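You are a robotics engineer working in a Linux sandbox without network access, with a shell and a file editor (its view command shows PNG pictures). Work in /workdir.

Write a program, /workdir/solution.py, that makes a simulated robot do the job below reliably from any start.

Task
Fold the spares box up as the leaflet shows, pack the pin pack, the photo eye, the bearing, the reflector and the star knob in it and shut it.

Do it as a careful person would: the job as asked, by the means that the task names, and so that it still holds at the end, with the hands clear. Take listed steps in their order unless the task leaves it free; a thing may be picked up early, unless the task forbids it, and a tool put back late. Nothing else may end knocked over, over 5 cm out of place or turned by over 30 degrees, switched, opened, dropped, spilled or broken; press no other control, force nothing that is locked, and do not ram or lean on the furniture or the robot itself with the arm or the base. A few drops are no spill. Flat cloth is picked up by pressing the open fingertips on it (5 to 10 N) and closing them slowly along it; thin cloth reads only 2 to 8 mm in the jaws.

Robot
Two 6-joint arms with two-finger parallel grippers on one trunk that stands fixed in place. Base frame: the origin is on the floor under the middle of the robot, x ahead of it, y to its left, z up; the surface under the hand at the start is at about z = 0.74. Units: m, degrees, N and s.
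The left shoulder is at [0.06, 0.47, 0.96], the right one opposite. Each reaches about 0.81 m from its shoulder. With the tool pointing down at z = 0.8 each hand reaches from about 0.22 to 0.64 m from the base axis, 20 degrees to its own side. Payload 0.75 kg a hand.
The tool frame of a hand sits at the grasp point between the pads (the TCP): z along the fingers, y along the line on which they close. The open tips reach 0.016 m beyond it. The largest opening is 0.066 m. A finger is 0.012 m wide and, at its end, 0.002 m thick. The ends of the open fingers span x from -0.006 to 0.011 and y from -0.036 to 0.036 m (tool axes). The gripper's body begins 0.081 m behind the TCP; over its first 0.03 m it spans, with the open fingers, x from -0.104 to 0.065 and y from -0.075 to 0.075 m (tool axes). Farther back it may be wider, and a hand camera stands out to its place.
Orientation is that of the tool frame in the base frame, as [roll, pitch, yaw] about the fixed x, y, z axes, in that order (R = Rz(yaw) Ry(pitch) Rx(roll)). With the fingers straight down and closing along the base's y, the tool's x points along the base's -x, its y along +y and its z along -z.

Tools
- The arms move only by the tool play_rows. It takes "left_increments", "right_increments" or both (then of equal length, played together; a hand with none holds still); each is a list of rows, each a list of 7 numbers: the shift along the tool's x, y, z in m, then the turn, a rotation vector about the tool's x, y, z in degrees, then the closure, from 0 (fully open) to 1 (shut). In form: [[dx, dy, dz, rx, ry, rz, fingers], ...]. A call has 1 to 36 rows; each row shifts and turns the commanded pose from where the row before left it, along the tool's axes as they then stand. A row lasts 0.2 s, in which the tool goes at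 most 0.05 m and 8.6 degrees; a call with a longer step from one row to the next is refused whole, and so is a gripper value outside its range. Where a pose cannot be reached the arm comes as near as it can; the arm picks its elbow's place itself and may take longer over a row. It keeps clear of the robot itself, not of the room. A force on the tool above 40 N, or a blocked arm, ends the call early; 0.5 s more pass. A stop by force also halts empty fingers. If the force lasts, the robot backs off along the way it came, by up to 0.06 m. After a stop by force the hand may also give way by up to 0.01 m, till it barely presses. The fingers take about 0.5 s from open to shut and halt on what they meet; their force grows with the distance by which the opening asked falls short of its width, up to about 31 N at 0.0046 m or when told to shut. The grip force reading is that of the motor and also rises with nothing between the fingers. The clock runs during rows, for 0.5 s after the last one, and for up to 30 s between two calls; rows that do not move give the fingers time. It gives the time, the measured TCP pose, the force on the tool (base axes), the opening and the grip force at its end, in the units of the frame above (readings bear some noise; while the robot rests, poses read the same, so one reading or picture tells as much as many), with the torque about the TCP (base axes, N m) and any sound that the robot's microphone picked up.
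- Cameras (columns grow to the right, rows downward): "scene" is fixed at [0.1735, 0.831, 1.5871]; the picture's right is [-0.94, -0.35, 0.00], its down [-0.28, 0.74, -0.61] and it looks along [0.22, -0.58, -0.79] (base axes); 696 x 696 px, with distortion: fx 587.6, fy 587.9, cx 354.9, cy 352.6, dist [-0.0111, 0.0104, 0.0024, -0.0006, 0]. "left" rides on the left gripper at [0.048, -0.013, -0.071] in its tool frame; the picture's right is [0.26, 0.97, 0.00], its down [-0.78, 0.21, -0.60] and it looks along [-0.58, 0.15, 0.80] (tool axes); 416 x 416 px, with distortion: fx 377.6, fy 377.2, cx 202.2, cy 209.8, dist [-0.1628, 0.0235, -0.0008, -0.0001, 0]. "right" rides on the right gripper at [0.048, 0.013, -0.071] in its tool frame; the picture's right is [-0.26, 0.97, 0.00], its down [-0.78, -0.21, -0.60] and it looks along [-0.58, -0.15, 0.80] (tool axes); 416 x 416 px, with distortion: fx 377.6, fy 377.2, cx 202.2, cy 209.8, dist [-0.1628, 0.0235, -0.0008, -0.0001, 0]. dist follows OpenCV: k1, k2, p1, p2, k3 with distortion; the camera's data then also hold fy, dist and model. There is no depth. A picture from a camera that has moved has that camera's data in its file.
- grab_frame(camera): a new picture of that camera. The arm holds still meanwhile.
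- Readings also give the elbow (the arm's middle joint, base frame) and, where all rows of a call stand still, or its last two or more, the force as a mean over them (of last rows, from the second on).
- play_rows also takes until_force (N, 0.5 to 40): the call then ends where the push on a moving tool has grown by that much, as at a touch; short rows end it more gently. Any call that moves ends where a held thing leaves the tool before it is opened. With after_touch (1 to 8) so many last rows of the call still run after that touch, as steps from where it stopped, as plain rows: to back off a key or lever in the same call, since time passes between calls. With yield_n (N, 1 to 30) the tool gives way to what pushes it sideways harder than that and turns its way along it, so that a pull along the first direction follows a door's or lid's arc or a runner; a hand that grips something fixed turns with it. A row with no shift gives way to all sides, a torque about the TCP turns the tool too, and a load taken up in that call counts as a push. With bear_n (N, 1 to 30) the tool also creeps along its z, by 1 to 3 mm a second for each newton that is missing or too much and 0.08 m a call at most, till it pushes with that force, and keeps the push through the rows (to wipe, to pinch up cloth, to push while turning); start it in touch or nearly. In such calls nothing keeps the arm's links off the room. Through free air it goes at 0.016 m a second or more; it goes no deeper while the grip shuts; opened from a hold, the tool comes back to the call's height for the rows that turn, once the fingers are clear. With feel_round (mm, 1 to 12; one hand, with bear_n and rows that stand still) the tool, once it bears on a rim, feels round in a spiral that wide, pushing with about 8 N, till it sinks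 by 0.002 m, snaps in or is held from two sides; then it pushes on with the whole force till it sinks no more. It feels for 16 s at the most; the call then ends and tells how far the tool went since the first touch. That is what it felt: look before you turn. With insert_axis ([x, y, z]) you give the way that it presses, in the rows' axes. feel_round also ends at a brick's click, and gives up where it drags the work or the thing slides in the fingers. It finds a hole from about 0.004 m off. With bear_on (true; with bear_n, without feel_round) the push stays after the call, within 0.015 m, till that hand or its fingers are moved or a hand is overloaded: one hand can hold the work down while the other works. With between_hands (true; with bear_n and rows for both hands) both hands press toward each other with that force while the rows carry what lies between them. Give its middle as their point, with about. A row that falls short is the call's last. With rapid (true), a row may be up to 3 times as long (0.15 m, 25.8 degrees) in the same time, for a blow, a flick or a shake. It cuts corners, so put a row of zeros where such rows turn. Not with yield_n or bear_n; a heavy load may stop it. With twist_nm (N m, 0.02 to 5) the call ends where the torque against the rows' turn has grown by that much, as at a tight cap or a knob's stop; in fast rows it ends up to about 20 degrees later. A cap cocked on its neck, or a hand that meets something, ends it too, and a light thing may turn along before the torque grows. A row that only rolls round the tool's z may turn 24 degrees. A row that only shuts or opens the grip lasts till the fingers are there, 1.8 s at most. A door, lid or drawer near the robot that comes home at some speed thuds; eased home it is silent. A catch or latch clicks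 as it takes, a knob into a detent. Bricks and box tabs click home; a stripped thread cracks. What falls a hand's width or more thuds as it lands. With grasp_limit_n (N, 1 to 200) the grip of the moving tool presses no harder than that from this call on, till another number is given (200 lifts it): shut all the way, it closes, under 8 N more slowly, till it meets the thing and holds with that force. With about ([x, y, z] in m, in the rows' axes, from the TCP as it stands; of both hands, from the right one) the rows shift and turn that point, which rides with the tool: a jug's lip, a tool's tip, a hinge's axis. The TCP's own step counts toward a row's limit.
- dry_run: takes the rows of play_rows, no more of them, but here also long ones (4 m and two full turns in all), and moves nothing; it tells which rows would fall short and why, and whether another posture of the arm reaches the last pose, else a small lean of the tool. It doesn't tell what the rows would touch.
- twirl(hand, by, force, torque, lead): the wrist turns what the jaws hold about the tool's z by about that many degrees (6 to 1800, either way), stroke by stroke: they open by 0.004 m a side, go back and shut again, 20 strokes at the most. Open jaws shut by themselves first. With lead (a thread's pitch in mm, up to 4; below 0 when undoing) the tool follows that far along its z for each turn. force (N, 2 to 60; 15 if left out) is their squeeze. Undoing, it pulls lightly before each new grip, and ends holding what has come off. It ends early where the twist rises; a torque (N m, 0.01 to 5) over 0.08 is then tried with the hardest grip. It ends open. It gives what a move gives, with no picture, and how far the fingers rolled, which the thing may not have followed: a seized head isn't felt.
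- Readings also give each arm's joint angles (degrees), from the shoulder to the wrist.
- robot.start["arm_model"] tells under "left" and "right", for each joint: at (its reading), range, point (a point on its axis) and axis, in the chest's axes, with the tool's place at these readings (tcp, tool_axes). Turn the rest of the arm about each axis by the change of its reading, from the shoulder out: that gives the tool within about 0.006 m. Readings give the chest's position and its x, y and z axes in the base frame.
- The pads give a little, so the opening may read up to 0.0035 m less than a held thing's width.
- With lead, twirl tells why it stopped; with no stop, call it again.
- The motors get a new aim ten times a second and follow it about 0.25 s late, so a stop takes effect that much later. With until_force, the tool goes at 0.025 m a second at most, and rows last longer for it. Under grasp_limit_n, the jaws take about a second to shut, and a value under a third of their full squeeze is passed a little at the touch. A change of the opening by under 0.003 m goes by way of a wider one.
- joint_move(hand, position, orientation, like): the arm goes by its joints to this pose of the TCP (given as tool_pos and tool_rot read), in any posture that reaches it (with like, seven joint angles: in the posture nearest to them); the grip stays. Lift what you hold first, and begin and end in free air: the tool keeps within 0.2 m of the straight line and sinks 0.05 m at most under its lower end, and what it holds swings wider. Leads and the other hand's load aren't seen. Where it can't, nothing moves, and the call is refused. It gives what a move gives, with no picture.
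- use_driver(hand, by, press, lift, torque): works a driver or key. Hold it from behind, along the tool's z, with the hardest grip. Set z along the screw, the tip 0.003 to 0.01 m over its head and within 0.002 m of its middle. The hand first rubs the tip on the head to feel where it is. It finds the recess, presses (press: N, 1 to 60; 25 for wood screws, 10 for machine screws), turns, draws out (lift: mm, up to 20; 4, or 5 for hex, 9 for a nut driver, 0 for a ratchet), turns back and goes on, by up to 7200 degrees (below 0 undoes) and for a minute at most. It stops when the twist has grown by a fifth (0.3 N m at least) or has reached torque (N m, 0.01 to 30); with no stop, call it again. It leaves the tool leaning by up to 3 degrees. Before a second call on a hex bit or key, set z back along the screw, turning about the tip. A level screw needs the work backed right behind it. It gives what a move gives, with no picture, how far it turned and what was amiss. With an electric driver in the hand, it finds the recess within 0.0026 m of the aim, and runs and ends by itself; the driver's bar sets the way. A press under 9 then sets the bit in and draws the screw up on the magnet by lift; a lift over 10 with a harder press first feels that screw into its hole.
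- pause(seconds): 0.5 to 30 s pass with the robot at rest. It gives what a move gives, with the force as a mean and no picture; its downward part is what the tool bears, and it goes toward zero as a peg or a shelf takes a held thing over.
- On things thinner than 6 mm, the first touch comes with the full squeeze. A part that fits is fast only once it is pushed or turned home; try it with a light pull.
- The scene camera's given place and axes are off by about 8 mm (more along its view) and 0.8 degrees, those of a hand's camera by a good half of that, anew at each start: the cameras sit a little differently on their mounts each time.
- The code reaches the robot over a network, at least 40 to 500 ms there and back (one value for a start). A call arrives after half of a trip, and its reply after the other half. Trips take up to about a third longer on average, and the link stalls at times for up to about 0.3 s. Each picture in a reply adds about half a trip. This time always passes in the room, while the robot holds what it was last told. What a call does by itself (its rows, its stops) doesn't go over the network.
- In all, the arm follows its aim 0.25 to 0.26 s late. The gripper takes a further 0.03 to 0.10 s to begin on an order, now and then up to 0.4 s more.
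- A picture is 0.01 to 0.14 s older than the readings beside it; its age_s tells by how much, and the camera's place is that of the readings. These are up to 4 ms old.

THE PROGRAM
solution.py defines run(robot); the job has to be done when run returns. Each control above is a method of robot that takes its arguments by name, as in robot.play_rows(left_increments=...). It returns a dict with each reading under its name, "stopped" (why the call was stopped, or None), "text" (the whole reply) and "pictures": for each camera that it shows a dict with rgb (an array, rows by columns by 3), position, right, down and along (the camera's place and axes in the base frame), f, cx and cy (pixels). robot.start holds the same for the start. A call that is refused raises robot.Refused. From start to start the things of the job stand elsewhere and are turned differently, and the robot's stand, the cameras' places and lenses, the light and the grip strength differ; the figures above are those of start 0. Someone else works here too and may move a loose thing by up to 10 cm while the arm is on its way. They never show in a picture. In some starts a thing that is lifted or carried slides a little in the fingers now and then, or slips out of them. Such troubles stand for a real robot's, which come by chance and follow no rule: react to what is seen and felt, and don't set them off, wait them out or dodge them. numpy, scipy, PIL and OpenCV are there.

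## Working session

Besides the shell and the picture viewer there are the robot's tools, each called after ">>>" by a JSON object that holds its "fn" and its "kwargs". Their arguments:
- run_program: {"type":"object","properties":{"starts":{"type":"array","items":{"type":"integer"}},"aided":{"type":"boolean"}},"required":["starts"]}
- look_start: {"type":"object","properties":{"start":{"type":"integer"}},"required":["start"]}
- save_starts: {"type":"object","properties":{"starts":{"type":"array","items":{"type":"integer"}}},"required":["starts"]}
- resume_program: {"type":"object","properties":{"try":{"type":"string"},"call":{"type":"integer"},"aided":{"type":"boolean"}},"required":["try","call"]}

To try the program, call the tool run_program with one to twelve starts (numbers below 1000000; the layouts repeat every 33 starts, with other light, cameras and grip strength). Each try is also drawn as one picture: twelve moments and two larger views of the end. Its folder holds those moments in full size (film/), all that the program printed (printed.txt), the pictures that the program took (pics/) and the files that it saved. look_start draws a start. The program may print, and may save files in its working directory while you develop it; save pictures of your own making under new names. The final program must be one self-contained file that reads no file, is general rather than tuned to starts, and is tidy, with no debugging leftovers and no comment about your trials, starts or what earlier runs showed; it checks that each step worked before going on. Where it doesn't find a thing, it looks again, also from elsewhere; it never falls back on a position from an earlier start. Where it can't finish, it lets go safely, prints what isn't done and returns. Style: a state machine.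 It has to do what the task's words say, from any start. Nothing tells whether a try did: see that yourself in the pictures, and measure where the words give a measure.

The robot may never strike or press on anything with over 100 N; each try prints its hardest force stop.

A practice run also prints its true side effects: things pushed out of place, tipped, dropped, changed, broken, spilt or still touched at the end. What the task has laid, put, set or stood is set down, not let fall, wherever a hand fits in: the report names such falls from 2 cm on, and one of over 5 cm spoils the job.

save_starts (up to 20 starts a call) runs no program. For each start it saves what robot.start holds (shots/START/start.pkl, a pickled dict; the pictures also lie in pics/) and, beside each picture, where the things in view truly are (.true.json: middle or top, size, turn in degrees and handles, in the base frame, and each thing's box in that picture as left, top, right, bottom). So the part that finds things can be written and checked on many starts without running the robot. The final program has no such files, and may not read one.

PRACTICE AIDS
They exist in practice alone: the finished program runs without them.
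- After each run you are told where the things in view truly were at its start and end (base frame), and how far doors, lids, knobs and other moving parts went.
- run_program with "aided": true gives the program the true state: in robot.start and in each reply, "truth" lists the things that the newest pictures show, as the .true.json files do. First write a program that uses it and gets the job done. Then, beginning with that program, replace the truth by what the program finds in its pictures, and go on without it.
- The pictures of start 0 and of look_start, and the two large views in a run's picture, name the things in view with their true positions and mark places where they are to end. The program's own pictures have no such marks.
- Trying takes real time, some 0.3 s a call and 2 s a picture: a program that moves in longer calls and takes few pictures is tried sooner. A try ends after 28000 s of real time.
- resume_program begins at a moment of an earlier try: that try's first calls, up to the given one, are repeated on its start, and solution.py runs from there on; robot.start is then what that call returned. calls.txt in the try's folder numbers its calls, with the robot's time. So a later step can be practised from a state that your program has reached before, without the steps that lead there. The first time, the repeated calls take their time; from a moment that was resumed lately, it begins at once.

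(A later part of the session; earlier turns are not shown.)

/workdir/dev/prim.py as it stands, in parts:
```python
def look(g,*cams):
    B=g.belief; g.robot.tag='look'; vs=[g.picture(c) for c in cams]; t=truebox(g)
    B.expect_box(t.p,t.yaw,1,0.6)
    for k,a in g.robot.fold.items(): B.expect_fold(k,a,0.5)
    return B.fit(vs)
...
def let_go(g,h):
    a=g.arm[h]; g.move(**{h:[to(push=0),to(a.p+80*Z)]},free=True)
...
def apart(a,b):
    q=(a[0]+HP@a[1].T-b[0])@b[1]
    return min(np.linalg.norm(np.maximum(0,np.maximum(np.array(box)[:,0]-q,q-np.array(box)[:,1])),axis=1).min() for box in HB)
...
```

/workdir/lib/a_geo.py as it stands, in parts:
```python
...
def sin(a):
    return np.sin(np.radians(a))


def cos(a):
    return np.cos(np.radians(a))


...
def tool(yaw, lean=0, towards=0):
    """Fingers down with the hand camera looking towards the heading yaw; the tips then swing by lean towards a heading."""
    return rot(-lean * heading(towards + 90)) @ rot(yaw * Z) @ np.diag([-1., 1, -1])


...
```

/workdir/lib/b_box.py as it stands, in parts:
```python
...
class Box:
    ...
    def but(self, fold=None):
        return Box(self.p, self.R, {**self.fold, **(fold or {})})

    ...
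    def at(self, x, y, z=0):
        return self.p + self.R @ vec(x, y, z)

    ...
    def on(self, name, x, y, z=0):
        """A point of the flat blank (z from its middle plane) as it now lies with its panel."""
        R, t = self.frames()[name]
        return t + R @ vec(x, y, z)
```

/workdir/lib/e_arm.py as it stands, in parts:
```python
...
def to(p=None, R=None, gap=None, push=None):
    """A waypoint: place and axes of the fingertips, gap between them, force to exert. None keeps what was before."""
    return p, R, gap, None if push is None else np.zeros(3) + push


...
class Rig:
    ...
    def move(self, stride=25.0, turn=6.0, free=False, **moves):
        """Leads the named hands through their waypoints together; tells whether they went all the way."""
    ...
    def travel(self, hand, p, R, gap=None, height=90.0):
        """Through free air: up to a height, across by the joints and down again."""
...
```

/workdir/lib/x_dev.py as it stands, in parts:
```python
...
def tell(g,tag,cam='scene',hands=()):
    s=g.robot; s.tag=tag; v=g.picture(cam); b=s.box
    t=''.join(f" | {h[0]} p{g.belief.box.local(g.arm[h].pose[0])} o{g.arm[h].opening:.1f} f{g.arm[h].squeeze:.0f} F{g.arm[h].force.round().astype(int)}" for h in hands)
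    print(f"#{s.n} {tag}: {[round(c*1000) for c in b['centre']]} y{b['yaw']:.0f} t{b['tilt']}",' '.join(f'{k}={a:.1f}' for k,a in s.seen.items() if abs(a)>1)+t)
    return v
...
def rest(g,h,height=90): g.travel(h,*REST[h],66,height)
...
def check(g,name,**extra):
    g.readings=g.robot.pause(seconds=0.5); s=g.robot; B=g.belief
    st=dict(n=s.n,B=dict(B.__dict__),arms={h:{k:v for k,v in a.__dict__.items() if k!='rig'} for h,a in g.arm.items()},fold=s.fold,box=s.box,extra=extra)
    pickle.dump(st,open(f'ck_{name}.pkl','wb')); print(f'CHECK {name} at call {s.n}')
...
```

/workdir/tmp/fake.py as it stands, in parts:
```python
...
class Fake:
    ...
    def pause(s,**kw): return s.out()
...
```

```bash
cd /workdir; cat lib/x_dev.py dev/prim.py; echo ------; cat dev/e26.py; echo -----; cat dev/e28.py; cat mk; cat tmp/fake.py
```

```text
import pickle
np.set_printoptions(precision=1,suppress=True,linewidth=200)
TN={'left side':'side-','right side':'side+','left front ear':'front ear-','right front ear':'front ear+','left back ear':'back ear-','right back ear':'back ear+','front wall':'front','wall top':'top','inner wall':'inner','back wall':'back','lid':'lid','left lid wing':'wing-','right lid wing':'wing+','lid flap':'flap'}
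PARTN=('pin pack','photo eye','bearing','reflector','star knob')
class Spy:
    def __init__(s,robot): s.r=robot; s.start=robot.start; s.Refused=robot.Refused; s.log=[]; s.parts={}; s.last=robot.start; s.tag=''; s.verbose=False; s.fold=dict.fromkeys(CREASES,0.0); s.box=None; s.n=0; s.note(robot.start); s.belief=None
    def note(s,r):
        s.seen={}
        for t in r.get('truth',[]):
            if t['name'] in PARTN: s.parts[t['name']]=t
            if t['name']=='spares box': s.box=t
            elif t['name'][11:] in TN: s.seen[TN[t['name'][11:]]]=t['now']
        s.fold.update(s.seen)
    def __getattr__(s,name):
        def call(**kw):
            r=getattr(s.r,name)(**kw); s.n+=1
            if name=='grab_frame':
                s.note(r); c=kw['camera']
                s.log.append(dict(tag=s.tag,cam=c,pic=r['pictures'][c],n=s.n,last={k:v for k,v in s.last.items() if k not in('pictures','text','truth')},truth={t['name']:t for t in r.get('truth',[])},belief=(s.belief.x.copy(),s.belief.P.copy(),s.belief.seat) if s.belief else None))
            else:
                s.last=r
                for l in r['text'].split('\n'):
                    if l and not l.startswith(('time:','left_','right_','chest','stops so')) and (s.verbose or 'joints allow' not in l): print(f'  MSG#{s.n}',l[:200])
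            return r
        return call
def tell(g,tag,cam='scene',hands=()):
    s=g.robot; s.tag=tag; v=g.picture(cam); b=s.box
    t=''.join(f" | {h[0]} p{g.belief.box.local(g.arm[h].pose[0])} o{g.arm[h].opening:.1f} f{g.arm[h].squeeze:.0f} F{g.arm[h].force.round().astype(int)}" for h in hands)
    print(f"#{s.n} {tag}: {[round(c*1000) for c in b['centre']]} y{b['yaw']:.0f} t{b['tilt']}",' '.join(f'{k}={a:.1f}' for k,a in s.seen.items() if abs(a)>1)+t)
    return v
def truebox(g):
    b=g.robot.box; return Box(np.r_[from_metres(b['centre'])[:2],0],rot(b['yaw']*Z),g.robot.fold)
REST={'left':(vec(60,760,220),tool(80)),'right':(vec(330,-330,230),tool(0))}
def rest(g,h,height=90): g.travel(h,*REST[h],66,height)
def calibrate(g,hands=HANDS):
    B=g.belief
    for h in hands:
        g.picture('scene'); t=truebox(g); B.expect_box(t.p,t.yaw,1,0.5,0.05); [B.expect_fold(k,a,0.5) for k,a in g.robot.fold.items()]
        T=t.at(0,-70 if abs(t.yaw)<90 or h=='left' else 200); az=bearing(T-SHOULDER[h]); first=True
        opts=[(d,g.aimed(h,T,d,az+da,el,spin)) for d in (230,300,380,460) for da in (0,-30,30,-60,60) for el in (60,45,33) for spin in (0,-40,40,-80,80)]
        opts=[(d,o,inverse(h,*o)[3:]) for d,o in opts if room(h,*o)>10 and 240<o[0][0]<520 and o[0][2]>90 and -o[1][2,2]>cos(40) and abs(inverse(h,*o)[5])<100]; used=[]
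        for k in range(3):
            d,(p,R),q=max(opts,key=lambda o:-o[0]/4+(min(np.linalg.norm(o[2]-u) for u in used) if used else -abs(o[2][2])-abs(o[2][0]))); used.append(q)
            g.travel(h,p,R); g.robot.tag='cal'; v=g.picture(h)
            if first: ok=B.fit_fingertips(v,66)
            best=None
            for d in ([(0,0),(3,0),(-3,0),(0,2),(0,-2)] if first else [(0,0)]):
                c=B.copy(); c.x[OFFSET[h]][3:5]+=d; m=c.fit([v])
                if best is None or m[0]-m[1]>best[0][0]-best[0][1]: best=(m,c)
                if m[0]>5*m[1]: break
            B.x,B.P=best[1].x,best[1].P; first=False; g.arm[h].settle()
            print('cal',h,p,ok,best[0],B.x[OFFSET[h]],B.x[MOUNT[h]][:3])
        rest(g,h)
def check(g,name,**extra):
    g.readings=g.robot.pause(seconds=0.5); s=g.robot; B=g.belief
    st=dict(n=s.n,B=dict(B.__dict__),arms={h:{k:v for k,v in a.__dict__.items() if k!='rig'} for h,a in g.arm.items()},fold=s.fold,box=s.box,extra=extra)
    pickle.dump(st,open(f'ck_{name}.pkl','wb')); print(f'CHECK {name} at call {s.n}')
def run(robot):
    spy=Spy(robot)
    if RESUME:
        import base64; st=pickle.loads(base64.b64decode(RESUME))
        g=Rig.__new__(Rig); g.robot=spy; g.readings=robot.start; g.belief=Belief.__new__(Belief); g.belief.__dict__=st['B']; g.arm={}
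        for h,d in st['arms'].items(): a=g.arm[h]=Arm.__new__(Arm); a.__dict__=d; a.rig=g
        spy.fold,spy.box,spy.n={**dict.fromkeys(CREASES,0.0),**st["fold"]},st['box'],st['n']; g.extra=st['extra']
    else: g=Rig(spy)
    spy.belief=g.belief
    try: main(g)
    finally: pickle.dump(spy.log,open('log.pkl','wb'))
def look(g,h,shift=3,turn=1):
    g.belief.expect_box(shift=shift,turn=turn); g.robot.tag='look'; v=g.picture(h)
    for k,a in g.robot.fold.items(): g.belief.expect_fold(k,a,0.5)
    return g.belief.fit([v])
def look(g,*cams):
    B=g.belief; g.robot.tag='look'; vs=[g.picture(c) for c in cams]; t=truebox(g)
    B.expect_box(t.p,t.yaw,1,0.6)
    for k,a in g.robot.fold.items(): B.expect_fold(k,a,0.5)
    return B.fit(vs)
LEVEL=-1.7
def crease_of(g,h,name,along):
    c=Crease(g.belief.box,h,'top' if name=='inner' else name,along)
    if name=='inner': c.length=50.5
    def score(pitch):
        c.pitch=pitch; return min(12,min(room(h,*c.inner(-25,3,r,50)[:2]) for r in range(0,45,6)))-abs(pitch)/20
    c.pitch=max((0,10,-10,20,-20),key=score)
    return c
def foldof(g,name):
    f=g.robot.fold
    return f['top']+0.87*f['inner'] if name=='inner' else f[name]
def approach(g,h,name,along,inside,roll):
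    a=g.arm[h]; fold=foldof(g,name); c=crease_of(g,h,name,along); top=c.length*sin(min(fold,90))
    w=c.inner(-inside,max(70,top+40),roll,66); g.travel(h,*w[:3],height=70)
    look(g,h,'scene'); c=crease_of(g,h,name,along)
    g.move(**{h:[c.inner(-inside,top+10,roll,66)]},free=True); m=look(g,h)
    return crease_of(g,h,name,along)
def pin(g,h,name,along,inside,r0,P):
    c=approach(g,h,name,along,inside,r0)
    g.move(**{h:[c.inner(-inside,6,r0,66)]}); g.move(**{h:[c.inner(-inside,3,r0,66),to(push=-P*Z)]},stride=4); return c
def unpin(g,h,c,r,P):
    a=g.arm[h]; w=a.opening; u=(a.pose[0]-c.origin)@heading(c.heading)-w/2*cos(r)
    g.move(**{h:[c.inner(u,3,r,w,a.gap,-0.8*P*Z)]}); a.gap=w
    g.move(**{h:[c.inner(u,3,r*(1-t),w+(66-w)*t) for t in np.linspace(0,1,max(3,int((66-w)/6)))[1:]]+[to(),to(push=0),c.inner(u,70,0,66)]},free=True,turn=8)
def stroke(g,h,name,along,P=21,H=3,top=42):
    a=g.arm[h]; fold=foldof(g,name); c=crease_of(g,h,name,along)
    r0=-1.7 if fold<5 else -1; inside=min(63.5-c.skin(fold)[0],42); c=pin(g,h,name,along,inside,r0,P)
    tq=lambda: np.array(g.readings[h+'_wrist_torque'])@heading(c.heading+90)
    if fold<3:
        while tq()>0.1 and r0>-6: r0-=0.7; g.move(**{h:[c.inner(-inside,3,r0,66)]})
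    while tq()<0.4 and r0<2: r0+=0.4; g.move(**{h:[c.inner(-inside,3,r0,66)]})
    if fold<5: top=r0+(42 if name=='inner' else 27)*c.length/63
    rs=np.linspace(r0,top,9)[1:]; log=f'{name} {fold:.0f} r{r0:.1f}'; w=c.contact(inside,fold,r0)[0]
    if fold<31:
        last=c.contact(inside,c.rolling(inside,fold,r0,rs)[-1],top)[0]-10
        g.move(**{h:[c.inner(-inside,3,r0,w,last),to(),to()]},grasp_limit_n=16.5 if fold<5 else 11); log+=f' o{a.opening:.1f} f{a.squeeze:.0f} F{np.linalg.norm(a.force):.0f}'
        inside+=np.clip(a.opening+1.5-w,-3,3); fs=c.rolling(inside,fold,r0,rs)
        path=[c.inner(-inside,3,r,c.contact(inside,f,r)[0]-1.5,last,c.force(H*min(1,(r+3)/12),P)) for f,r in zip(fs,rs)]
    else:
        fs=np.interp(rs,[r0,top],[fold+10,135]); ws=[c.contact(inside,f,r)[0] for f,r in zip(fs,rs)]
        path=[c.inner(-inside,3,r0,w-2,w-6),to(),to()]+[c.inner(-inside,3,r,w,w-2,c.force(H,P)) for w,r in zip(ws,rs)]
    g.move(**{h:path},turn=1.5 if fold<5 else 2.7,grasp_limit_n=16.5 if fold<5 else 11); g.robot.tag=name; g.picture(h); log+=f' |{foldof(g,name):.0f}/{fs[-1]:.0f} {a.opening-c.contact(inside,fs[-1],top)[0]:.1f} f{a.squeeze:.0f} F{np.linalg.norm(a.force):.0f}'
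    if fold<5: g.readings=g.robot.pause(seconds=3)
    unpin(g,h,c,top,P); g.picture(h); print(log,f'-> {foldof(g,name):.0f}',[round(c*1000) for c in g.robot.box['centre'][:2]])
def flatten(g,h,name,along,P=20,hold=0,last=172):
    a=g.arm[h]; fold=foldof(g,name); c=crease_of(g,h,name,along)
    inside=min(63-c.skin(fold)[0],c.length+4); c=pin(g,h,name,along,inside,0,P)
    fs=np.linspace(fold,last,15); rs=np.interp(fs,[fold,115,150,172],[0,40,40,15])
    path=[c.inner(-inside,3,r,min(66,c.contact(inside,f,r)[0]),None,c.force(np.interp(f,[fold,100,135,160],[0,4,4,0]),P)) for f,r in zip(fs,rs)]
    g.move(**{h:path},turn=3,grasp_limit_n=25); g.picture(h); log=f'{name} {fold:.0f} flat {foldof(g,name):.0f} o{a.opening:.0f}/{a.gap:.0f} f{a.squeeze:.0f} F{np.linalg.norm(a.force):.0f}'
    if hold: g.readings=g.robot.pause(seconds=hold)
    g.move(**{h:[c.inner(-inside,3,r,min(66,c.contact(inside,f,r)[0]),None,-P*Z) for f,r in ((140,28),(110,20),(85,5))]+[c.inner(-inside,3,0,66,66,0),c.inner(-inside,70,0,66)]},free=True)
    g.picture(h); print(log,f'-> {foldof(g,name):.0f}',[round(c*1000) for c in g.robot.box['centre'][:2]])
def crease(g,h,name,along=0,**kw):
    for k in range(7):
        if g.robot.fold[name]>(58 if name[0]=='s' else 48): return flatten(g,h,name,along,**kw)
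        stroke(g,h,name,along)

def grasp(h,p,yaws):
    opts=[]
    az=bearing(p-SHOULDER[h])
    for y in yaws:
        for pitch in range(-50,51,10):
            for roll in (0,-8,8):
                R=tool(y)@rot(pitch*Y)@rot(roll*X); m=min(room(h,p,R),room(h,p+50*Z,R))
                if pitch>-35 or True: opts.append((min(m,10)-abs(pitch)/10-abs(roll)/3-abs(wrap(y-az))/100,y,R))
    return max(opts,key=lambda o:o[0])
def shift_part(g,h,name,dest):
    t=g.robot.parts[name]; p=from_metres(t['centre']); p[2]=4; a=g.arm[h]
    yaws=[t['yaw'],t['yaw']+180] if name not in('bearing','star knob') else [bearing(p-SHOULDER[h])]
    _,y,R=grasp(h,p,yaws); g.travel(h,p+50*Z,R,66); g.move(**{h:[to(p)]},stride=12); g.move(**{h:[to(gap=0),to(),to()]},grasp_limit_n=15)
    R2=max([rot((d-y)*Z)@R for d in (90,-90)],key=lambda R:room(h,dest,R))
    g.travel(h,dest+15*Z,R2,None,50); g.move(**{h:[to(dest+5*Z)]},stride=4); g.move(**{h:[to(gap=66),to(),to(),to(dest+60*Z)]},free=True)
def carry(g,h,name,along,dest,yaw):
    a=g.arm[h]; look(g,'scene'); c=Crease(g.belief.box,h,name,along); f=g.robot.fold[name]
    w=to(c.point(*c.skin(f,20)-(1.5,0)),c.axes(f-90)); g.travel(h,w[0]-45*w[1][:,2],w[1],40); look(g,h)
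    c=Crease(g.belief.box,h,name,along); w=to(c.point(*c.skin(f,20)-(1.5,0)),c.axes(f-90))
    g.move(**{h:[w]},stride=10); g.move(**{h:[to(gap=0),to(),to()]},grasp_limit_n=200); b=g.belief.box; path=[]
    for t in np.linspace(0,1,12):
        T=rot(t*wrap(yaw-b.yaw)*Z); path.append(to(b.p+t*(dest-b.p)+T@(w[0]-b.p)+5*Z,T@w[1]))
    g.move(**{h:path+[to(path[-1][0]-5*Z)]},stride=15,turn=4); g.move(**{h:[to(gap=40),to(),to(),to(a.p-60*a.R[:,2])]},free=True); tell(g,'carried',h)
def press_at(g,h,x,y,R,P=15,z=3):
    b=g.belief.box; p=b.at(x,y,z); R=b.R@R
    g.travel(h,p+50*Z,R,0); g.move(**{h:[to(p+4*Z)]},stride=12); g.move(**{h:[to(p),to(push=-P*Z)]},stride=4)
def let_go(g,h):
    a=g.arm[h]; g.move(**{h:[to(push=0),to(a.p+80*Z)]},free=True)
def ear(g,h,end,s,rho=36,z=20,last=168):
    a=g.arm[h]; mark='+' if s>0 else '-'; name=f"{'back' if end>0 else 'front'} ear{mark}"
    def pose(e,side,pitch,up=0):
        R,t=g.belief.box.but({'side'+mark:side,name:e}).frames()[name]
        tz=-s*X; tx=end*s*Y
        return t+R@vec(s*(86.5+z+up),end*(76+rho),0),R@np.c_[tx,np.cross(tz,tx),tz]@rot(pitch*Y)
    es=np.linspace(g.robot.fold[name],last,22); side=88
    pitch=max(range(-20,21,5),key=lambda k:min(12,min(room(h,*pose(e,side,k,u)) for e in es for u in (0,)))-abs(k)/10)
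    now=lambda up: pose(g.robot.fold[name],g.robot.fold['side'+mark],pitch,up)
    g.travel(h,*now(45),30); look(g,h)
    g.move(**{h:[to(*now(30)),to(*now(0))]},stride=10,free=True); g.move(**{h:[to(gap=0),to(),to()]},grasp_limit_n=200)
    path=[to(*pose(e,side,pitch)) for e in es]
    g.move(**{h:path[:11]},turn=8); tell(g,name+f' half pitch {pitch}',h,[h])
    g.move(**{h:path[11:]},turn=8); tell(g,name+' full',h,[h])
    g.move(**{h:[to(*pose(e,side,pitch)) for e in np.linspace(last,92,10)]+[to(gap=24),to(),to(),to(*pose(92,side,pitch,45))]},turn=8,stride=12,free=True); tell(g,'released',h)
HB=[((-12,12),(-30,30),(-97,-40)),((-8,10),(-20,20),(-40,0)),((-25,25),(-75,75),(-135,-97)),((-104,-25),(-27,27),(-150,-100)),((25,65),(-32,32),(-110,-73)),((-35,35),(-35,35),(-230,-135))]
HP=np.concatenate([np.stack(np.meshgrid(*[np.linspace(a,b,int((b-a)/15)+2) for a,b in box]),-1).reshape(-1,3) for box in HB])
def apart(a,b):
    q=(a[0]+HP@a[1].T-b[0])@b[1]
    return min(np.linalg.norm(np.maximum(0,np.maximum(np.array(box)[:,0]-q,q-np.array(box)[:,1])),axis=1).min() for box in HB)
def lowest(a): return (a[0]+HP[HP[:,2]<-60]@a[1].T)[:,2].min()
def front_path(b,x=0):
    def W(y,z,lean,gap): 
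        return to(b.at(x,y-gap/2*cos(lean),z-gap/2*sin(lean)),b.R@tool(0,lean,90),gap)
    rise=[W(-79-r*cos(a),1.5+r*sin(a),l,0) for r,a,l in ((104,1,36),(90,1,36),(85,7,36),(80,14,38),(77,25,40),(77,37,40),(77,50,37),(77,63,32),(77,76,26),(77,88,20))]
    over=[]; flat=Box(np.zeros(3),np.eye(3))
    for T in range(20,181,16):
        p=flat.but({'front':90,'top':T/2,'inner':T/2}).on('inner',0,-131-26,-1.5); lean=np.interp(T,[110,170],[20,0])
        over.append(W(p[1],p[2],lean,max(0,(p[1]+np.interp(T,[100,150],[85,81]))/cos(lean))))
    return rise,over
def rise(g):
    h='right'; a=g.arm[h]; rise,over=front_path(g.belief.box)
    g.travel(h,rise[0][0]+40*Z,rise[0][1],0); look(g,h); rise,over=front_path(g.belief.box)
    g.move(right=[to(rise[0][0]+10*Z),rise[0]],stride=8,free=True)
    g.move(right=rise[1:],stride=8,turn=4,grasp_limit_n=200); tell(g,'88',h,[h])
def over(g):
    h='right'; a=g.arm[h]; b=g.belief.box
    def W(y,z,lean,outer,py=0,pz=0):
        gap=max(0,(y-outer)/cos(lean)); return to(b.at(0,y-gap/2*cos(lean),z-gap/2*sin(lean)),b.R@tool(0,lean,90),gap,b.R@vec(0,py,pz))
    for tag,ws in (('a',[W(-90,60,20,-90),W(-78,58,20,-78,5)]),('b',[W(-67,55,20,-88,6,-7)]),('c',[W(-64,48,15,-88,2,-12)]),('c2',[W(-61,42,10,-88,0,-14)]),('d',[W(-54,36,5,-88,0,-12),W(-47,29,0,-87,0,-9)]),
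                   ('e',[W(-48,22,0,-85,0,-7),W(-55,17,0,-83,0,-5)]),('f',[W(-65,14,0,-82),W(-72,13,0,-81),to(gap=0),to(),to()])):
        g.move(right=ws,stride=4,turn=4); tell(g,tag,h,[h])
    for P in (10,20):
        g.move(right=[to(push=-P*Z),to(),to()]); tell(g,f'pressed {P}',h,[h])
    g.move(right=[to(push=0),to(gap=40),to(),to(),to(a.p+60*Z)],free=True); tell(g,'released',h)
def shove(g,h,name,along,last=165,r=38,N=17):
    a=g.arm[h]; fold=g.robot.fold[name]
    def path(pitch):
        c=Crease(g.belief.box,h,name,along); R=c.axes(0)@rot(pitch*Y)
        def w(f,n=0): return to(c.point(*c.skin(f,r)-(20,0)),R,40,c.force(n*sin(f),-n*cos(f)))
        first=w(fold-22)
        return [to(first[0]+40*Z,R,40),first]+[w(f,np.interp(f,[fold,fold+60],[0,N])) for f in np.linspace(fold-12,last,12)]+[w(f,n) for f,n in ((140,8),(115,2))]+[to(w(100)[0]+40*Z,push=0)]
    best=max(range(-30,31,10),key=lambda o:min(10,min(room(h,*w[:2]) if w[1] is not None else 99 for w in path(o)))-abs(o)/10)
    g.travel(h,*path(best)[0][:3]); look(g,h); ws=path(best)
    g.move(**{h:ws[:2]},stride=12,free=True); print(g.belief.box.local(a.p),g.belief.box.local(ws[1][0])); g.move(**{h:ws[2:-3]},stride=6,grasp_limit_n=200); tell(g,f'{name} {best}',h,[h]); g.move(**{h:ws[-3:]},stride=12,free=True); tell(g,'released',h)
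def lift_lid(g,top=30):
    h='left'; a=g.arm[h]; f=g.robot.fold['flap']
    def pose(th,r=24):
        b=g.belief.box; fl=f-0.4*th; lean=90-(th+fl)
        return b.but({'back':th,'flap':fl}).on('flap',0,272.5+r),b.R@tool(0,-lean,90)
    g.travel(h,*pose(0,70),30); look(g,h)
    g.move(left=[to(*pose(0))],stride=10,free=True); g.move(left=[to(gap=0),to(),to()],grasp_limit_n=200)
    g.move(left=[to(*pose(t)) for t in np.linspace(0,top,8)],stride=15); tell(g,'lid lifted',h,[h])
    g.move(left=[to(*pose(t)) for t in np.linspace(top,top*0.45,4)]+[to(gap=40),to(),to(),to(*pose(top*0.45,80))],stride=15,free=True); tell(g,'let go',h)
def lid_pose(b,back,lid,rho,lean,off=0,gap=0):
    return to(b.but({'back':back,'lid':lid}).on('lid',0,124+rho,-1.5-off),b.R@tool(0,lean,-90),gap)
def ear_path(b,end,s,R,first,last,rho=38,up=14):
    mark='+' if s>0 else '-'; name=f"{'back' if end>0 else 'front'} ear{mark}"
    def w(e,off=0): return to(b.but({name:e}).on(name,s*(86.5+40),end*(76+rho),-10-off)+up*R[:,2],R,0)
    return [to(w(first,8)[0]+35*Z,R,0),w(first,8)]+[w(e) for e in np.linspace(first,last,14)]+[w(e) for e in np.linspace(last,85,5)]+[to(w(85)[0]+35*Z,R)]
def push_ear(g,h,end,s,R,last=163):
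    name=f"{'back' if end>0 else 'front'} ear{'+' if s>0 else '-'}"; first=g.robot.fold[name]; o=g.arm['right']
    g.travel(h,*ear_path(g.belief.box,end,s,R,first,last)[0][:3]); look(g,h); ws=ear_path(g.belief.box,end,s,R,first,last)
    print('apart',min(apart(w[:2],(o.p,o.R)) for w in ws))
    g.move(**{h:ws[:2]},stride=10,free=True); g.move(**{h:ws[2:16]},stride=8); tell(g,name,h,[h]); g.move(**{h:ws[16:]},stride=15,free=True); tell(g,'released',h)
def raise_back(g):
    h='left'; a=g.arm[h]; b=g.belief.box; th=g.robot.fold['back']; R=b.R@tool(0,45,-90)
    g.travel(h,b.at(0,300,50),R,0); g.move(left=[to(b.at(0,290,8)),to(b.at(0,252,8))],stride=12,free=True); tell(g,'under',h,[h])
    ws=[lid_pose(b,t,0,130,45,np.interp(t,[20,75],[18,0])) for t in np.linspace(15,94,11)]
    g.move(left=ws[:5],stride=15); tell(g,'half',h,[h]); g.move(left=ws[5:],stride=15); tell(g,'up',h,[h])
    g.move(left=ws[:2:-1]+[to(ws[3][0]+60*Y)],stride=25,free=True); tell(g,'back',h)
PLACES={'pin pack':(-50,2,0),'photo eye':(3,-26,90),'star knob':(54,-26,90),'reflector':(0,30,90),'bearing':(52,30,90)}
WIDE={'pin pack':28,'photo eye':30,'star knob':38,'reflector':36,'bearing':40}
def pack(g,h,name):
    t=g.robot.parts[name]; p=from_metres(t['centre']); p[2]=4; a=g.arm[h]; b=g.belief.box; x,y,d=PLACES[name]
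    yaws=[t['yaw'],t['yaw']+180] if name not in('bearing','star knob') else [bearing(p-SHOULDER[h])]
    _,yaw,R=grasp(h,p,yaws); g.travel(h,p+50*Z,R,66); g.move(**{h:[to(p)]},stride=12); f0=g.robot.pause(seconds=1)[h+'_contact_force'][2]; g.move(**{h:[to(gap=0),to(),to()]},grasp_limit_n=15)
    dest=b.at(x,y,7); R2=max([rot((b.yaw+d+k-yaw)*Z)@R for k in (90,-90)],key=lambda R:min(room(h,dest,R),15)-(abs(inverse(h,dest,R)[5])/50 if room(h,dest,R)>0 else 0))
    w=a.opening; g.travel(h,dest+55*Z,R2,None,70); g.move(**{h:[to(dest+8*Z)]},stride=10,free=True); g.move(**{h:[to(dest)]},stride=3); g.move(**{h:[to(gap=w+10),to(),to(),to(dest+70*Z)]},stride=15,free=True)
    g.picture(h); t=g.robot.parts[name]; print(name,f'{w:.0f}',truebox(g).local(from_metres(t['centre'])),t['yaw'])
------
def main(g):
    h='right'; a=g.arm[h]; b=g.belief.box
    def W(y,z,lean,outer,py=0,pz=0):
        gap=max(0,(y-outer)/cos(lean)); return to(b.at(0,y-gap/2*cos(lean),z-gap/2*sin(lean)),b.R@tool(0,lean,90),gap,b.R@vec(0,py,pz))
    for tag,ws in (('c',[W(-90,60,20,-90),W(-78,58,20,-78,5),W(-67,55,20,-88,6,-7),W(-64,48,15,-88,2,-12)]),('c2',[W(-61,42,10,-88,0,-11)]),('d',[W(-54,34,5,-88,0,-7),W(-47,25,0,-87,0,-5)]),
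                   ('e',[W(-47,14,0,-85,0,-2),W(-50,7,0,-83)])):
        g.move(right=ws,stride=4,turn=4); tell(g,tag,h,[h])
    check(g,'low')
    g.move(right=[W(-57,6,0,-82),W(-62,6,0,-81),to(gap=0),to(),to()],stride=4); tell(g,'f',h,[h])
    for P in (6,12,18,0,-10,-20):
        g.move(right=[to(b.at(0,-74,6),push=P*Z),to(),to()]); tell(g,f'pull {P}',h,[h])
    g.move(right=[to(push=0),to(gap=40),to(),to(),to(a.p+70*Z)],free=True); tell(g,'released',h)
    rest(g,'right'); let_go(g,'left'); rest(g,'left'); tell(g,'front'); check(g,'front')
-----
def main(g):
    look(g,'scene'); press_at(g,'right',0,-8,tool(0,30,90),18); check(g,'held')
    for s in (1,-1): push_ear(g,'left',1,s,tool(0,25,-90))
    check(g,'ears'); lift_lid(g); raise_back(g); rest(g,'left'); let_go(g,'right'); look(g,'right'); check(g,'raised')
    g.travel('right',vec(400,-250,130),tool(0),66); g.picture('right'); g.picture('scene')
    for n in PLACES: pack(g,'right',n)
    rest(g,'right'); tell(g,'packed'); check(g,'packed')
#!/bin/bash
cd /workdir; cat lib/[a-w]_*.py lib/x_dev.py dev/prim.py dev/$1 > solution.py
if [ -n "$2" ]; then echo "RESUME='$(base64 -w0 runs/$2.pkl)'" >> solution.py; else echo "RESUME=None" >> solution.py; fi
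python -c "import ast;ast.parse(open('solution.py').read())"
"""dry run of solution.py with an ideal robot: catches python errors and reach problems. usage: fake.py START"""
import pickle,sys,copy,numpy as np,json
from scipy.spatial.transform import Rotation as Ro
class Fake:
    class Refused(Exception): pass
    def __init__(s,n):
        s.start=pickle.load(open(f'/workdir/shots/{n}/start.pkl','rb')); s.r={k:v for k,v in s.start.items() if k not in('pictures','arm_model')}
        s.truth=json.load(open(f'/workdir/shots/{n}/pics/000_scene.true.json'))['things']; s.start['truth']=s.truth; s.rows=0
        s.seat={}
        for h in('left','right'):
            R=s.R(h); P=s.start['pictures'][h]; s.seat[h]={k:R.T@(np.array(P[k])-(np.array(s.r[h+'_tool_pos']) if k=='position' else 0)) for k in('position','right','down','along')}
    def R(s,h): return Ro.from_euler('xyz',s.r[h+'_tool_rot'],degrees=True).as_matrix()
    def out(s): return dict(s.r,stopped=None,text='',pictures={},truth=s.truth)
    def play_rows(s,**kw):
        for h in('left','right'):
            for row in kw.get(h+'_increments',[]):
                assert np.all(np.isfinite(row))
                R=s.R(h); s.r[h+'_tool_pos']=list(np.array(s.r[h+'_tool_pos'])+R@row[:3]); s.r[h+'_tool_rot']=list(Ro.from_matrix(R@Ro.from_rotvec(row[3:6],degrees=True).as_matrix()).as_euler('xyz',degrees=True)); s.r[h+'_opening']=0.066*(1-row[6]); s.rows+=1
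        return s.out()
    def pause(s,**kw): return s.out()
    dry_run=pause
    def grab_frame(s,camera):
        P=dict(s.start['pictures'][camera])
        if camera!='scene':
            R=s.R(camera)
            for k,v in s.seat[camera].items(): P[k]=list(R@v+(np.array(s.r[camera+'_tool_pos']) if k=='position' else 0))
            P['rgb']=np.full_like(P['rgb'],128); P['rgb'][::2,::2]=100
        return dict(s.out(),pictures={camera:P})
if __name__=='__main__':
    import os; os.chdir('/tmp'); G={}; exec(compile(open('/workdir/solution.py').read(),'solution.py','exec'),G)
    G['Belief'].fit=lambda s,v,**k:(100,0); G['Belief'].fit_fingertips=lambda s,v,o:True
    for n in sys.argv[1:]:
        f=Fake(int(n))
        if G['RESUME']:
            import base64; st=pickle.loads(base64.b64decode(G['RESUME']))
            for h,a in st['arms'].items():
                p,R=a['aim']; f.r[h+'_tool_pos']=G['to_metres'](p-16*R[:,2]); f.r[h+'_tool_rot']=list(Ro.from_matrix(R).as_euler('xyz',degrees=True))
            f.truth=[t for t in f.truth if not t['name'].startswith('spares box')]; f.start=dict(f.out(),pictures=f.start['pictures'])
        print('== start',n); G['run'](f); print('rows',f.rows)
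```

```bash
cd /workdir; ls runs/054_start31 runs/054_start31/film runs/054_start31/pics | head -80; cat tmp/mont.py tmp/ld.py
```

```text
runs/054_start31:
calls.txt
ck_ears.pkl
ck_held.pkl
ck_raised.pkl
film
film.png
log.pkl
pics
printed.txt
solution.py

runs/054_start31/film:
00_770s.png
01_771s.png
02_771s.png
03_813s.png
04_813s.png
05_857s.png
06_857s.png
07_857s.png
08_857s.png
09_902s.png
10_902s.png
11_932s.png

runs/054_start31/pics:
655_scene.json
655_scene.png
662_left.json
662_left.png
665_left.json
665_left.png
667_left.json
667_left.png
669_left.json
669_left.png
672_left.json
672_left.png
675_left.json
675_left.png
678_left.json
678_left.png
682_left.json
682_left.png
684_left.json
684_left.png
687_left.json
687_left.png
689_left.json
689_left.png
691_left.json
691_left.png
693_left.json
693_left.png
696_right.json
696_right.png
700_right.json
700_right.png
701_scene.json
701_scene.png
710_right.json
710_right.png
719_right.json
719_right.png
729_right.json
729_right.png
import pickle,sys,numpy as np
from PIL import Image, ImageDraw
def mont(ims,labels,cols=4,size=416,out='/workdir/tmp/a.png'):
    rows=(len(ims)+cols-1)//cols
    o=Image.new('RGB',(size*min(cols,len(ims)),size*rows))
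    for i,(a,l) in enumerate(zip(ims,labels)):
        a=Image.fromarray(a).resize((size,size),Image.LANCZOS); ImageDraw.Draw(a).text((4,4),l,fill=(255,255,0),font_size=15); o.paste(a,(size*(i%cols),size*(i//cols)))
    o.save(out)
if __name__=='__main__':
    L=pickle.load(open(sys.argv[1]+'/log.pkl','rb')); cams=sys.argv[2].split(','); cols=int(sys.argv[3]) if len(sys.argv)>3 else 4
    size=int(sys.argv[4]) if len(sys.argv)>4 else 400
    S=[(i,e) for i,e in enumerate(L) if e['cam'] in cams or str(i) in cams]
    if len(sys.argv)>5:
        x,y,w=map(int,sys.argv[5].split(','))
        cut=lambda e: e['pic']['rgb'][y:y+w,x:x+w] if e['cam']=='scene' else e['pic']['rgb']
    else: cut=lambda e: e['pic']['rgb']
    mont([cut(e) for i,e in S],[f"{i} {e['cam'][0]} {e['tag']}" for i,e in S],cols,size)
import pickle,glob,sys,time
for f in sorted(glob.glob('/workdir/lib/[a-w]_*.py')): exec(compile(open(f).read(),f,'exec'))
np.set_printoptions(precision=1,suppress=True,linewidth=200)
from PIL import Image
sys.path.insert(0,'/workdir/tmp')
from mont import mont
def draw(view,box,scale=2):
    im=cv2.resize(view.rgb,None,fx=scale,fy=scale,interpolation=cv2.INTER_CUBIC)
    P,uv,n,pa=visible_rim(box,view)
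    for a in uv: cv2.circle(im,tuple(np.round((a+.5)*scale-.5).astype(int)),1,(255,0,255),-1)
    return im
def readpose(last,h):
    R=Rotation.from_euler('xyz',last[h+'_tool_rot'],degrees=True).as_matrix(); return from_metres(last[h+'_tool_pos'])+16*R[:,2],R
def fitcam(view,box,sp=8,sr=4,reaches=(40,40,30,20,20,12,8,5,3,3)):
    tot=np.zeros(6); W=np.diag(1/np.r_[[sp]*3,[sr]*3]**2); piv=view.p+view.R[:,2]*95
    for r in reaches:
        P,uv,n,pa=visible_rim(box,view)
        if len(P)<5: return 0,0,np.eye(6)*99
        off,ok,hid=find_borders(view,uv,n,r)
        J=-rigid_columns(pixel_slopes(view,P,n),P,piv); d=np.zeros(6)
        for k in range(4):
            s=max(r/5,.6); w=ok/(1+((off-J@d)/s)**2)/s**2/4
            H=J.T@(J*w[:,None])+W; d=np.linalg.solve(H,J.T@(w*off)-W@tot)
        tot+=d; D=rot(d[3:]); view.p=piv+d[:3]+D@(view.p-piv); view.R=D@view.R; piv=piv+d[:3]
    good=ok&(abs(off)<1.2)
    return good.sum(),good.sum()/max(1,(~hid).sum()),np.linalg.inv(H)
```

View /workdir/start0/pics/000_scene.png

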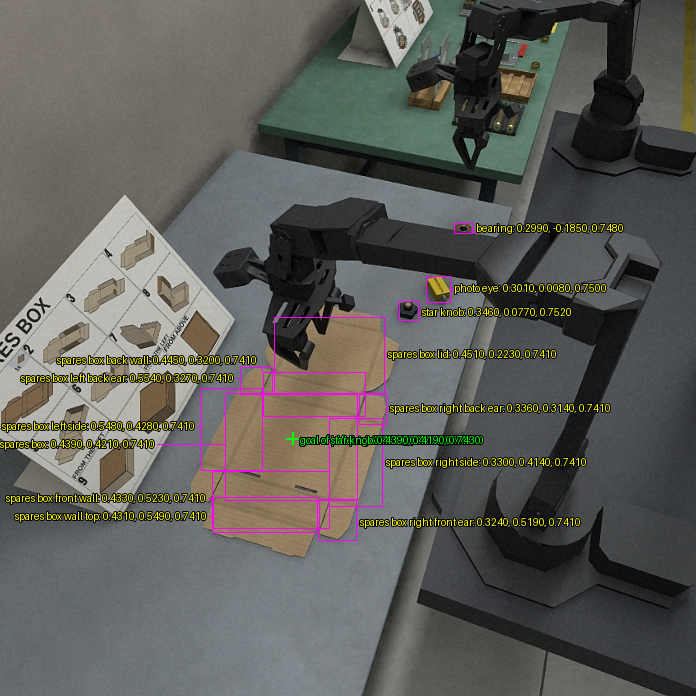

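```bash
cd /workdir; python tmp/mont.py runs/054_start31 2,3,5,6,8,9,13,15 4 400; python - <<'E'
import pickle
L=pickle.load(open('/workdir/runs/054_start31/log.pkl','rb'))
for k,v in L[0]['truth'].items(): print(k,v)
E
```

```text
spares box {'name': 'spares box', 'centre': [0.365, 0.015, 0.741], 'size': [0.173, 0.158, 0.003], 'yaw': 0.0, 'tilt': 0, 'foot_top_z': [0.74, 0.743]}
pin pack {'name': 'pin pack', 'centre': [0.449, -0.289, 0.751], 'size': [0.09, 0.028, 0.022], 'yaw': 90.0, 'tilt': 0, 'foot_top_z': [0.74, 0.762]}
spares box inside {'name': 'spares box inside', 'top': [0.365, 0.017, 0.743], 'size': [0.146, 0.121], 'yaw': 0.0}
photo eye {'name': 'photo eye', 'centre': [0.281, -0.281, 0.75], 'size': [0.058, 0.03, 0.02], 'yaw': 89.0, 'tilt': 0, 'foot_top_z': [0.74, 0.76]}
bearing {'name': 'bearing', 'centre': [0.56, -0.153, 0.748], 'size': [0.04, 0.04, 0.017], 'yaw': -94.0, 'tilt': 0, 'foot_top_z': [0.74, 0.757]}
reflector {'name': 'reflector', 'centre': [0.542, -0.292, 0.748], 'size': [0.05, 0.036, 0.016], 'yaw': 91.0, 'tilt': 0, 'foot_top_z': [0.74, 0.756]}
star knob {'name': 'star knob', 'centre': [0.359, -0.295, 0.752], 'size': [0.037, 0.038, 0.024], 'yaw': -149.0, 'tilt': 0, 'foot_top_z': [0.74, 0.764]}
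spares box wall top {'name': 'spares box wall top', 'centre': [0.365, -0.061, 0.787], 'moves': 'turns', 'axis': [-1.0, 0.0, 0.0], 'pivot': [0.365, -0.064, 0.786], 'now': 80.0, 'shut_open': [90.0, 0.0]}
spares box left front ear {'name': 'spares box left front ear', 'centre': [0.307, -0.061, 0.765], 'handles': [[0.329, -0.061, 0.756]], 'moves': 'turns', 'axis': [-0.02, 0.0, 1.0], 'pivot': [0.278, -0.061, 0.765], 'now': 89.6, 'shut_open': [90.0, 0.0]}
spares box inner wall {'name': 'spares box inner wall', 'centre': [0.365, -0.057, 0.766], 'handles': [[0.365, -0.056, 0.751]], 'moves': 'turns', 'axis': [-1.0, 0.0, 0.0], 'pivot': [0.365, -0.058, 0.788], 'now': 99.0, 'shut_open': [90.0, 0.0]}
spares box right front ear {'name': 'spares box right front ear', 'centre': [0.423, -0.06, 0.765], 'handles': [[0.401, -0.061, 0.761]], 'moves': 'turns', 'axis': [-0.02, 0.0, -1.0], 'pivot': [0.452, -0.06, 0.765], 'now': 89.6, 'shut_open': [90.0, 0.0]}
spares box left side {'name': 'spares box left side', 'centre': [0.278, 0.015, 0.764], 'moves': 'turns', 'axis': [0.0, 1.0, 0.0], 'pivot': [0.278, 0.015, 0.741], 'now': 88.7, 'shut_open': [90.0, 0.0]}
spares box right side {'name': 'spares box right side', 'centre': [0.452, 0.016, 0.764], 'moves': 'turns', 'axis': [0.0, -1.0, 0.0], 'pivot': [0.451, 0.016, 0.741], 'now': 88.7, 'shut_open': [90.0, 0.0]}
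```

View /workdir/tmp/a.png

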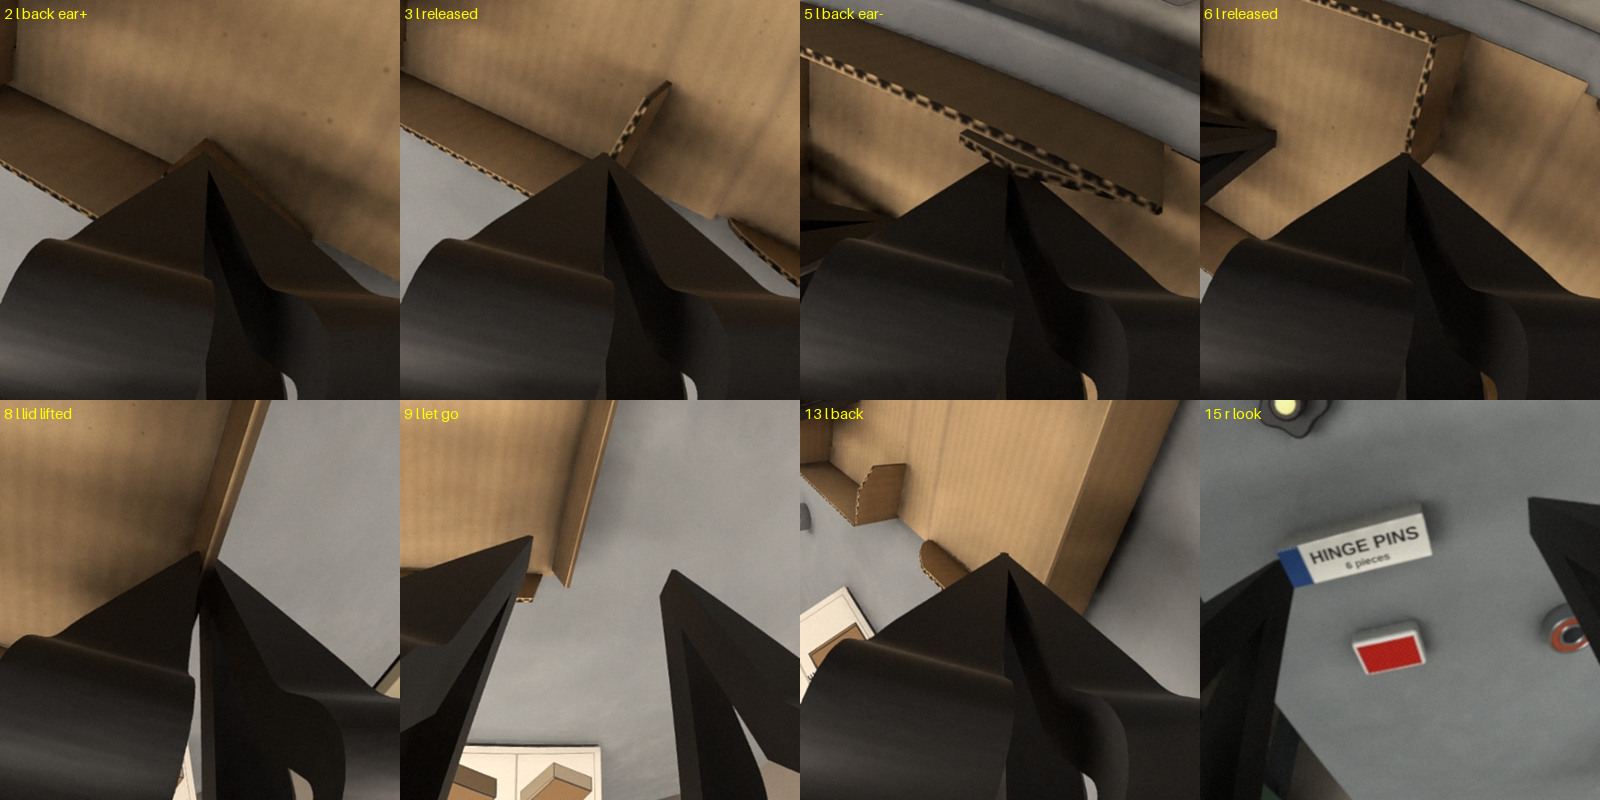

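```bash
cd /workdir; cat >> dev/prim.py <<'E'
def sweep_path(b,end,s,R,first,rho=37,z=24):
    mark='+' if s>0 else '-'; name=f"{'back' if end>0 else 'front'} ear{mark}"
    def w(e,outer=95,off=0):
        x=86.5-rho*sin(e)+(10+off)*cos(e)+3; y=76+rho*cos(e)+(10+off)*sin(e); outer=max(outer,x)
        return to(b.at(s*(x+outer)/2,end*y,z),R,outer-x)
    mid=b.at(s*85.5,end*(76-rho+2),z)
    return [to(w(first,off=7)[0]+40*Z,R,0),w(first,off=7)],[w(e,np.interp(e,[110,150],[95,91])) for e in np.linspace(first,150,16)]+[to(mid,R,0),to(),to()],[to(gap=22),to(),to(),to(mid+45*Z)]
def sweep(g,h,end,s,R,hold=2):
    name=f"{'back' if end>0 else 'front'} ear{'+' if s>0 else '-'}"; first=g.robot.fold[name]; o=g.arm['right' if h=='left' else 'left']
    g.travel(h,*sweep_path(g.belief.box,end,s,R,first)[0][0][:3]); look(g,h); a,b,c=sweep_path(g.belief.box,end,s,R,first)
    print('apart',min(apart(w[:2],(o.p,o.R)) for w in b[:-2]))
    g.move(**{h:a},stride=10,free=True); g.move(**{h:b},stride=8,grasp_limit_n=200); tell(g,name,h,[h])
    if hold: g.readings=g.robot.pause(seconds=hold)
    g.move(**{h:c},stride=15,free=True); tell(g,'released',h)
def wing_lift(g,top=60,s=-1):
    h='left'; name='wing+' if s>0 else 'wing-'
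    def pose(th,w=18,wing=95):
        b=g.belief.box; return b.but({'back':0.6*th,'lid':0.4*th,name:wing}).on(name,s*(82.5+w),124+98),b.R@tool(-90,45-th,-90)
    p,R=pose(0); g.travel(h,p-50*R[:,2],R,30); look(g,h); p,R=pose(0)
    g.move(left=[to(p,R)],stride=10,free=True); g.move(left=[to(gap=0),to(),to()],grasp_limit_n=200)
    o=g.arm['right']; print('apart',apart(pose(top),(o.p,o.R)))
    g.move(left=[to(*pose(t)) for t in np.linspace(0,top,10)],stride=15); tell(g,'lid lifted','scene',[h]); tell(g,'',h)
    p,R=pose(top*0.45); g.move(left=[to(*pose(t)) for t in np.linspace(top,top*0.45,5)]+[to(gap=30),to(),to(),to(p-60*R[:,2])],stride=15,free=True); tell(g,'let go',h)
def push_pose(b,back,lid,rho,lean,off=0,push=None):
    return to(b.but({'back':back,'lid':lid}).on('lid',0,124+rho,-1.5-off),b.R@tool(0,lean,-90),0,push)
def push_up(g):
    h='left'; b=g.belief.box; R=b.R@tool(0,45,-90)
    g.travel(h,b.at(0,305,50),R,0); g.move(left=[to(b.at(0,295,10)),to(b.at(0,255,12))],stride=12,free=True); tell(g,'under',h,[h])
    ws=[push_pose(b,min(t*0.8,90),t-min(t*0.8,90),125,45,np.interp(t,[20,75],[18,0])) for t in np.linspace(15,115,12)]
    g.move(left=ws[:6],stride=15); tell(g,'half',h,[h]); g.move(left=ws[6:],stride=15); tell(g,'up','scene',[h]); tell(g,'','right')
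    g.move(left=ws[:2:-1]+[to(ws[3][0]+60*Y)],stride=25,free=True); tell(g,'back',h)
E
cat > dev/e29.py <<'E'
def main(g):
    for s in (1,-1): sweep(g,'left',1,s,tool(-90,25,-90),hold=0 if s>0 else 5)
    check(g,'ears'); wing_lift(g); check(g,'lifted'); push_up(g); rest(g,'left'); let_go(g,'right'); look(g,'right'); tell(g,'end'); check(g,'raised')
E
./mk e29.py 054_start31/ck_held; python tmp/fake.py 31 | cut -c1-150; grep -n "pause" runs/054_start31/calls.txt | head
```

```text
== start 31
apart 24.589603142900174
#605 back ear+: [365, 15, 741] y0 t0  | l p[84.9 34.1 28.4] o0.0 f0 F[-1  1  0]
#607 released: [365, 15, 741] y0 t0 
apart 26.516637624889867
#612 back ear-: [365, 15, 741] y0 t0  | l p[-81.7  35.6  28.3] o0.0 f0 F[-1  1  0]
#615 released: [365, 15, 741] y0 t0 
CHECK ears at call 616
apart 55.85660612446381
#622 lid lifted: [365, 15, 741] y0 t0  | l p[-83.7 146.6 122.9] o0.0 f0 F[-1  1  0]
#623 : [365, 15, 741] y0 t0 
#625 let go: [365, 15, 741] y0 t0 
CHECK lifted at call 626
#629 under: [365, 15, 741] y0 t0  | l p[  3.7 250.1  17.5] o0.0 f0 F[-1  1  0]
#631 half: [365, 15, 741] y0 t0  | l p[ -0.8 174.5 144.9] o0.0 f0 F[-1  1  0]
#633 up: [365, 15, 741] y0 t0  | l p[ -4.2  25.2 159. ] o0.0 f0 F[-1  1  0]
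#634 : [365, 15, 741] y0 t0 
#636 back: [365, 15, 741] y0 t0 
#640 end: [365, 15, 741] y0 t0 
CHECK raised at call 641
rows 278
24:24 46.5 s pause
75:75 125.5 s pause
95:95 151.2 s pause
133:133 208.9 s pause
151:151 235.4 s pause
177:177 278.4 s pause
194:194 303.5 s pause
233:233 368.1 s pause
253:253 393.2 s pause
279:279 435.2 s pause
```

```bash
cd /workdir; sed -n 592,603p runs/054_start31/calls.txt
```

```text
592 770.0 s play_rows
593 770.0 s grab_frame
594 771.2 s pause
595 771.3 s grab_frame
596 775.9 s play_rows
597 777.3 s play_rows
598 779.1 s play_rows
599 780.2 s pause
600 788.8 s play_rows
601 790.0 s play_rows
602 790.0 s grab_frame
603 791.8 s play_rows
```

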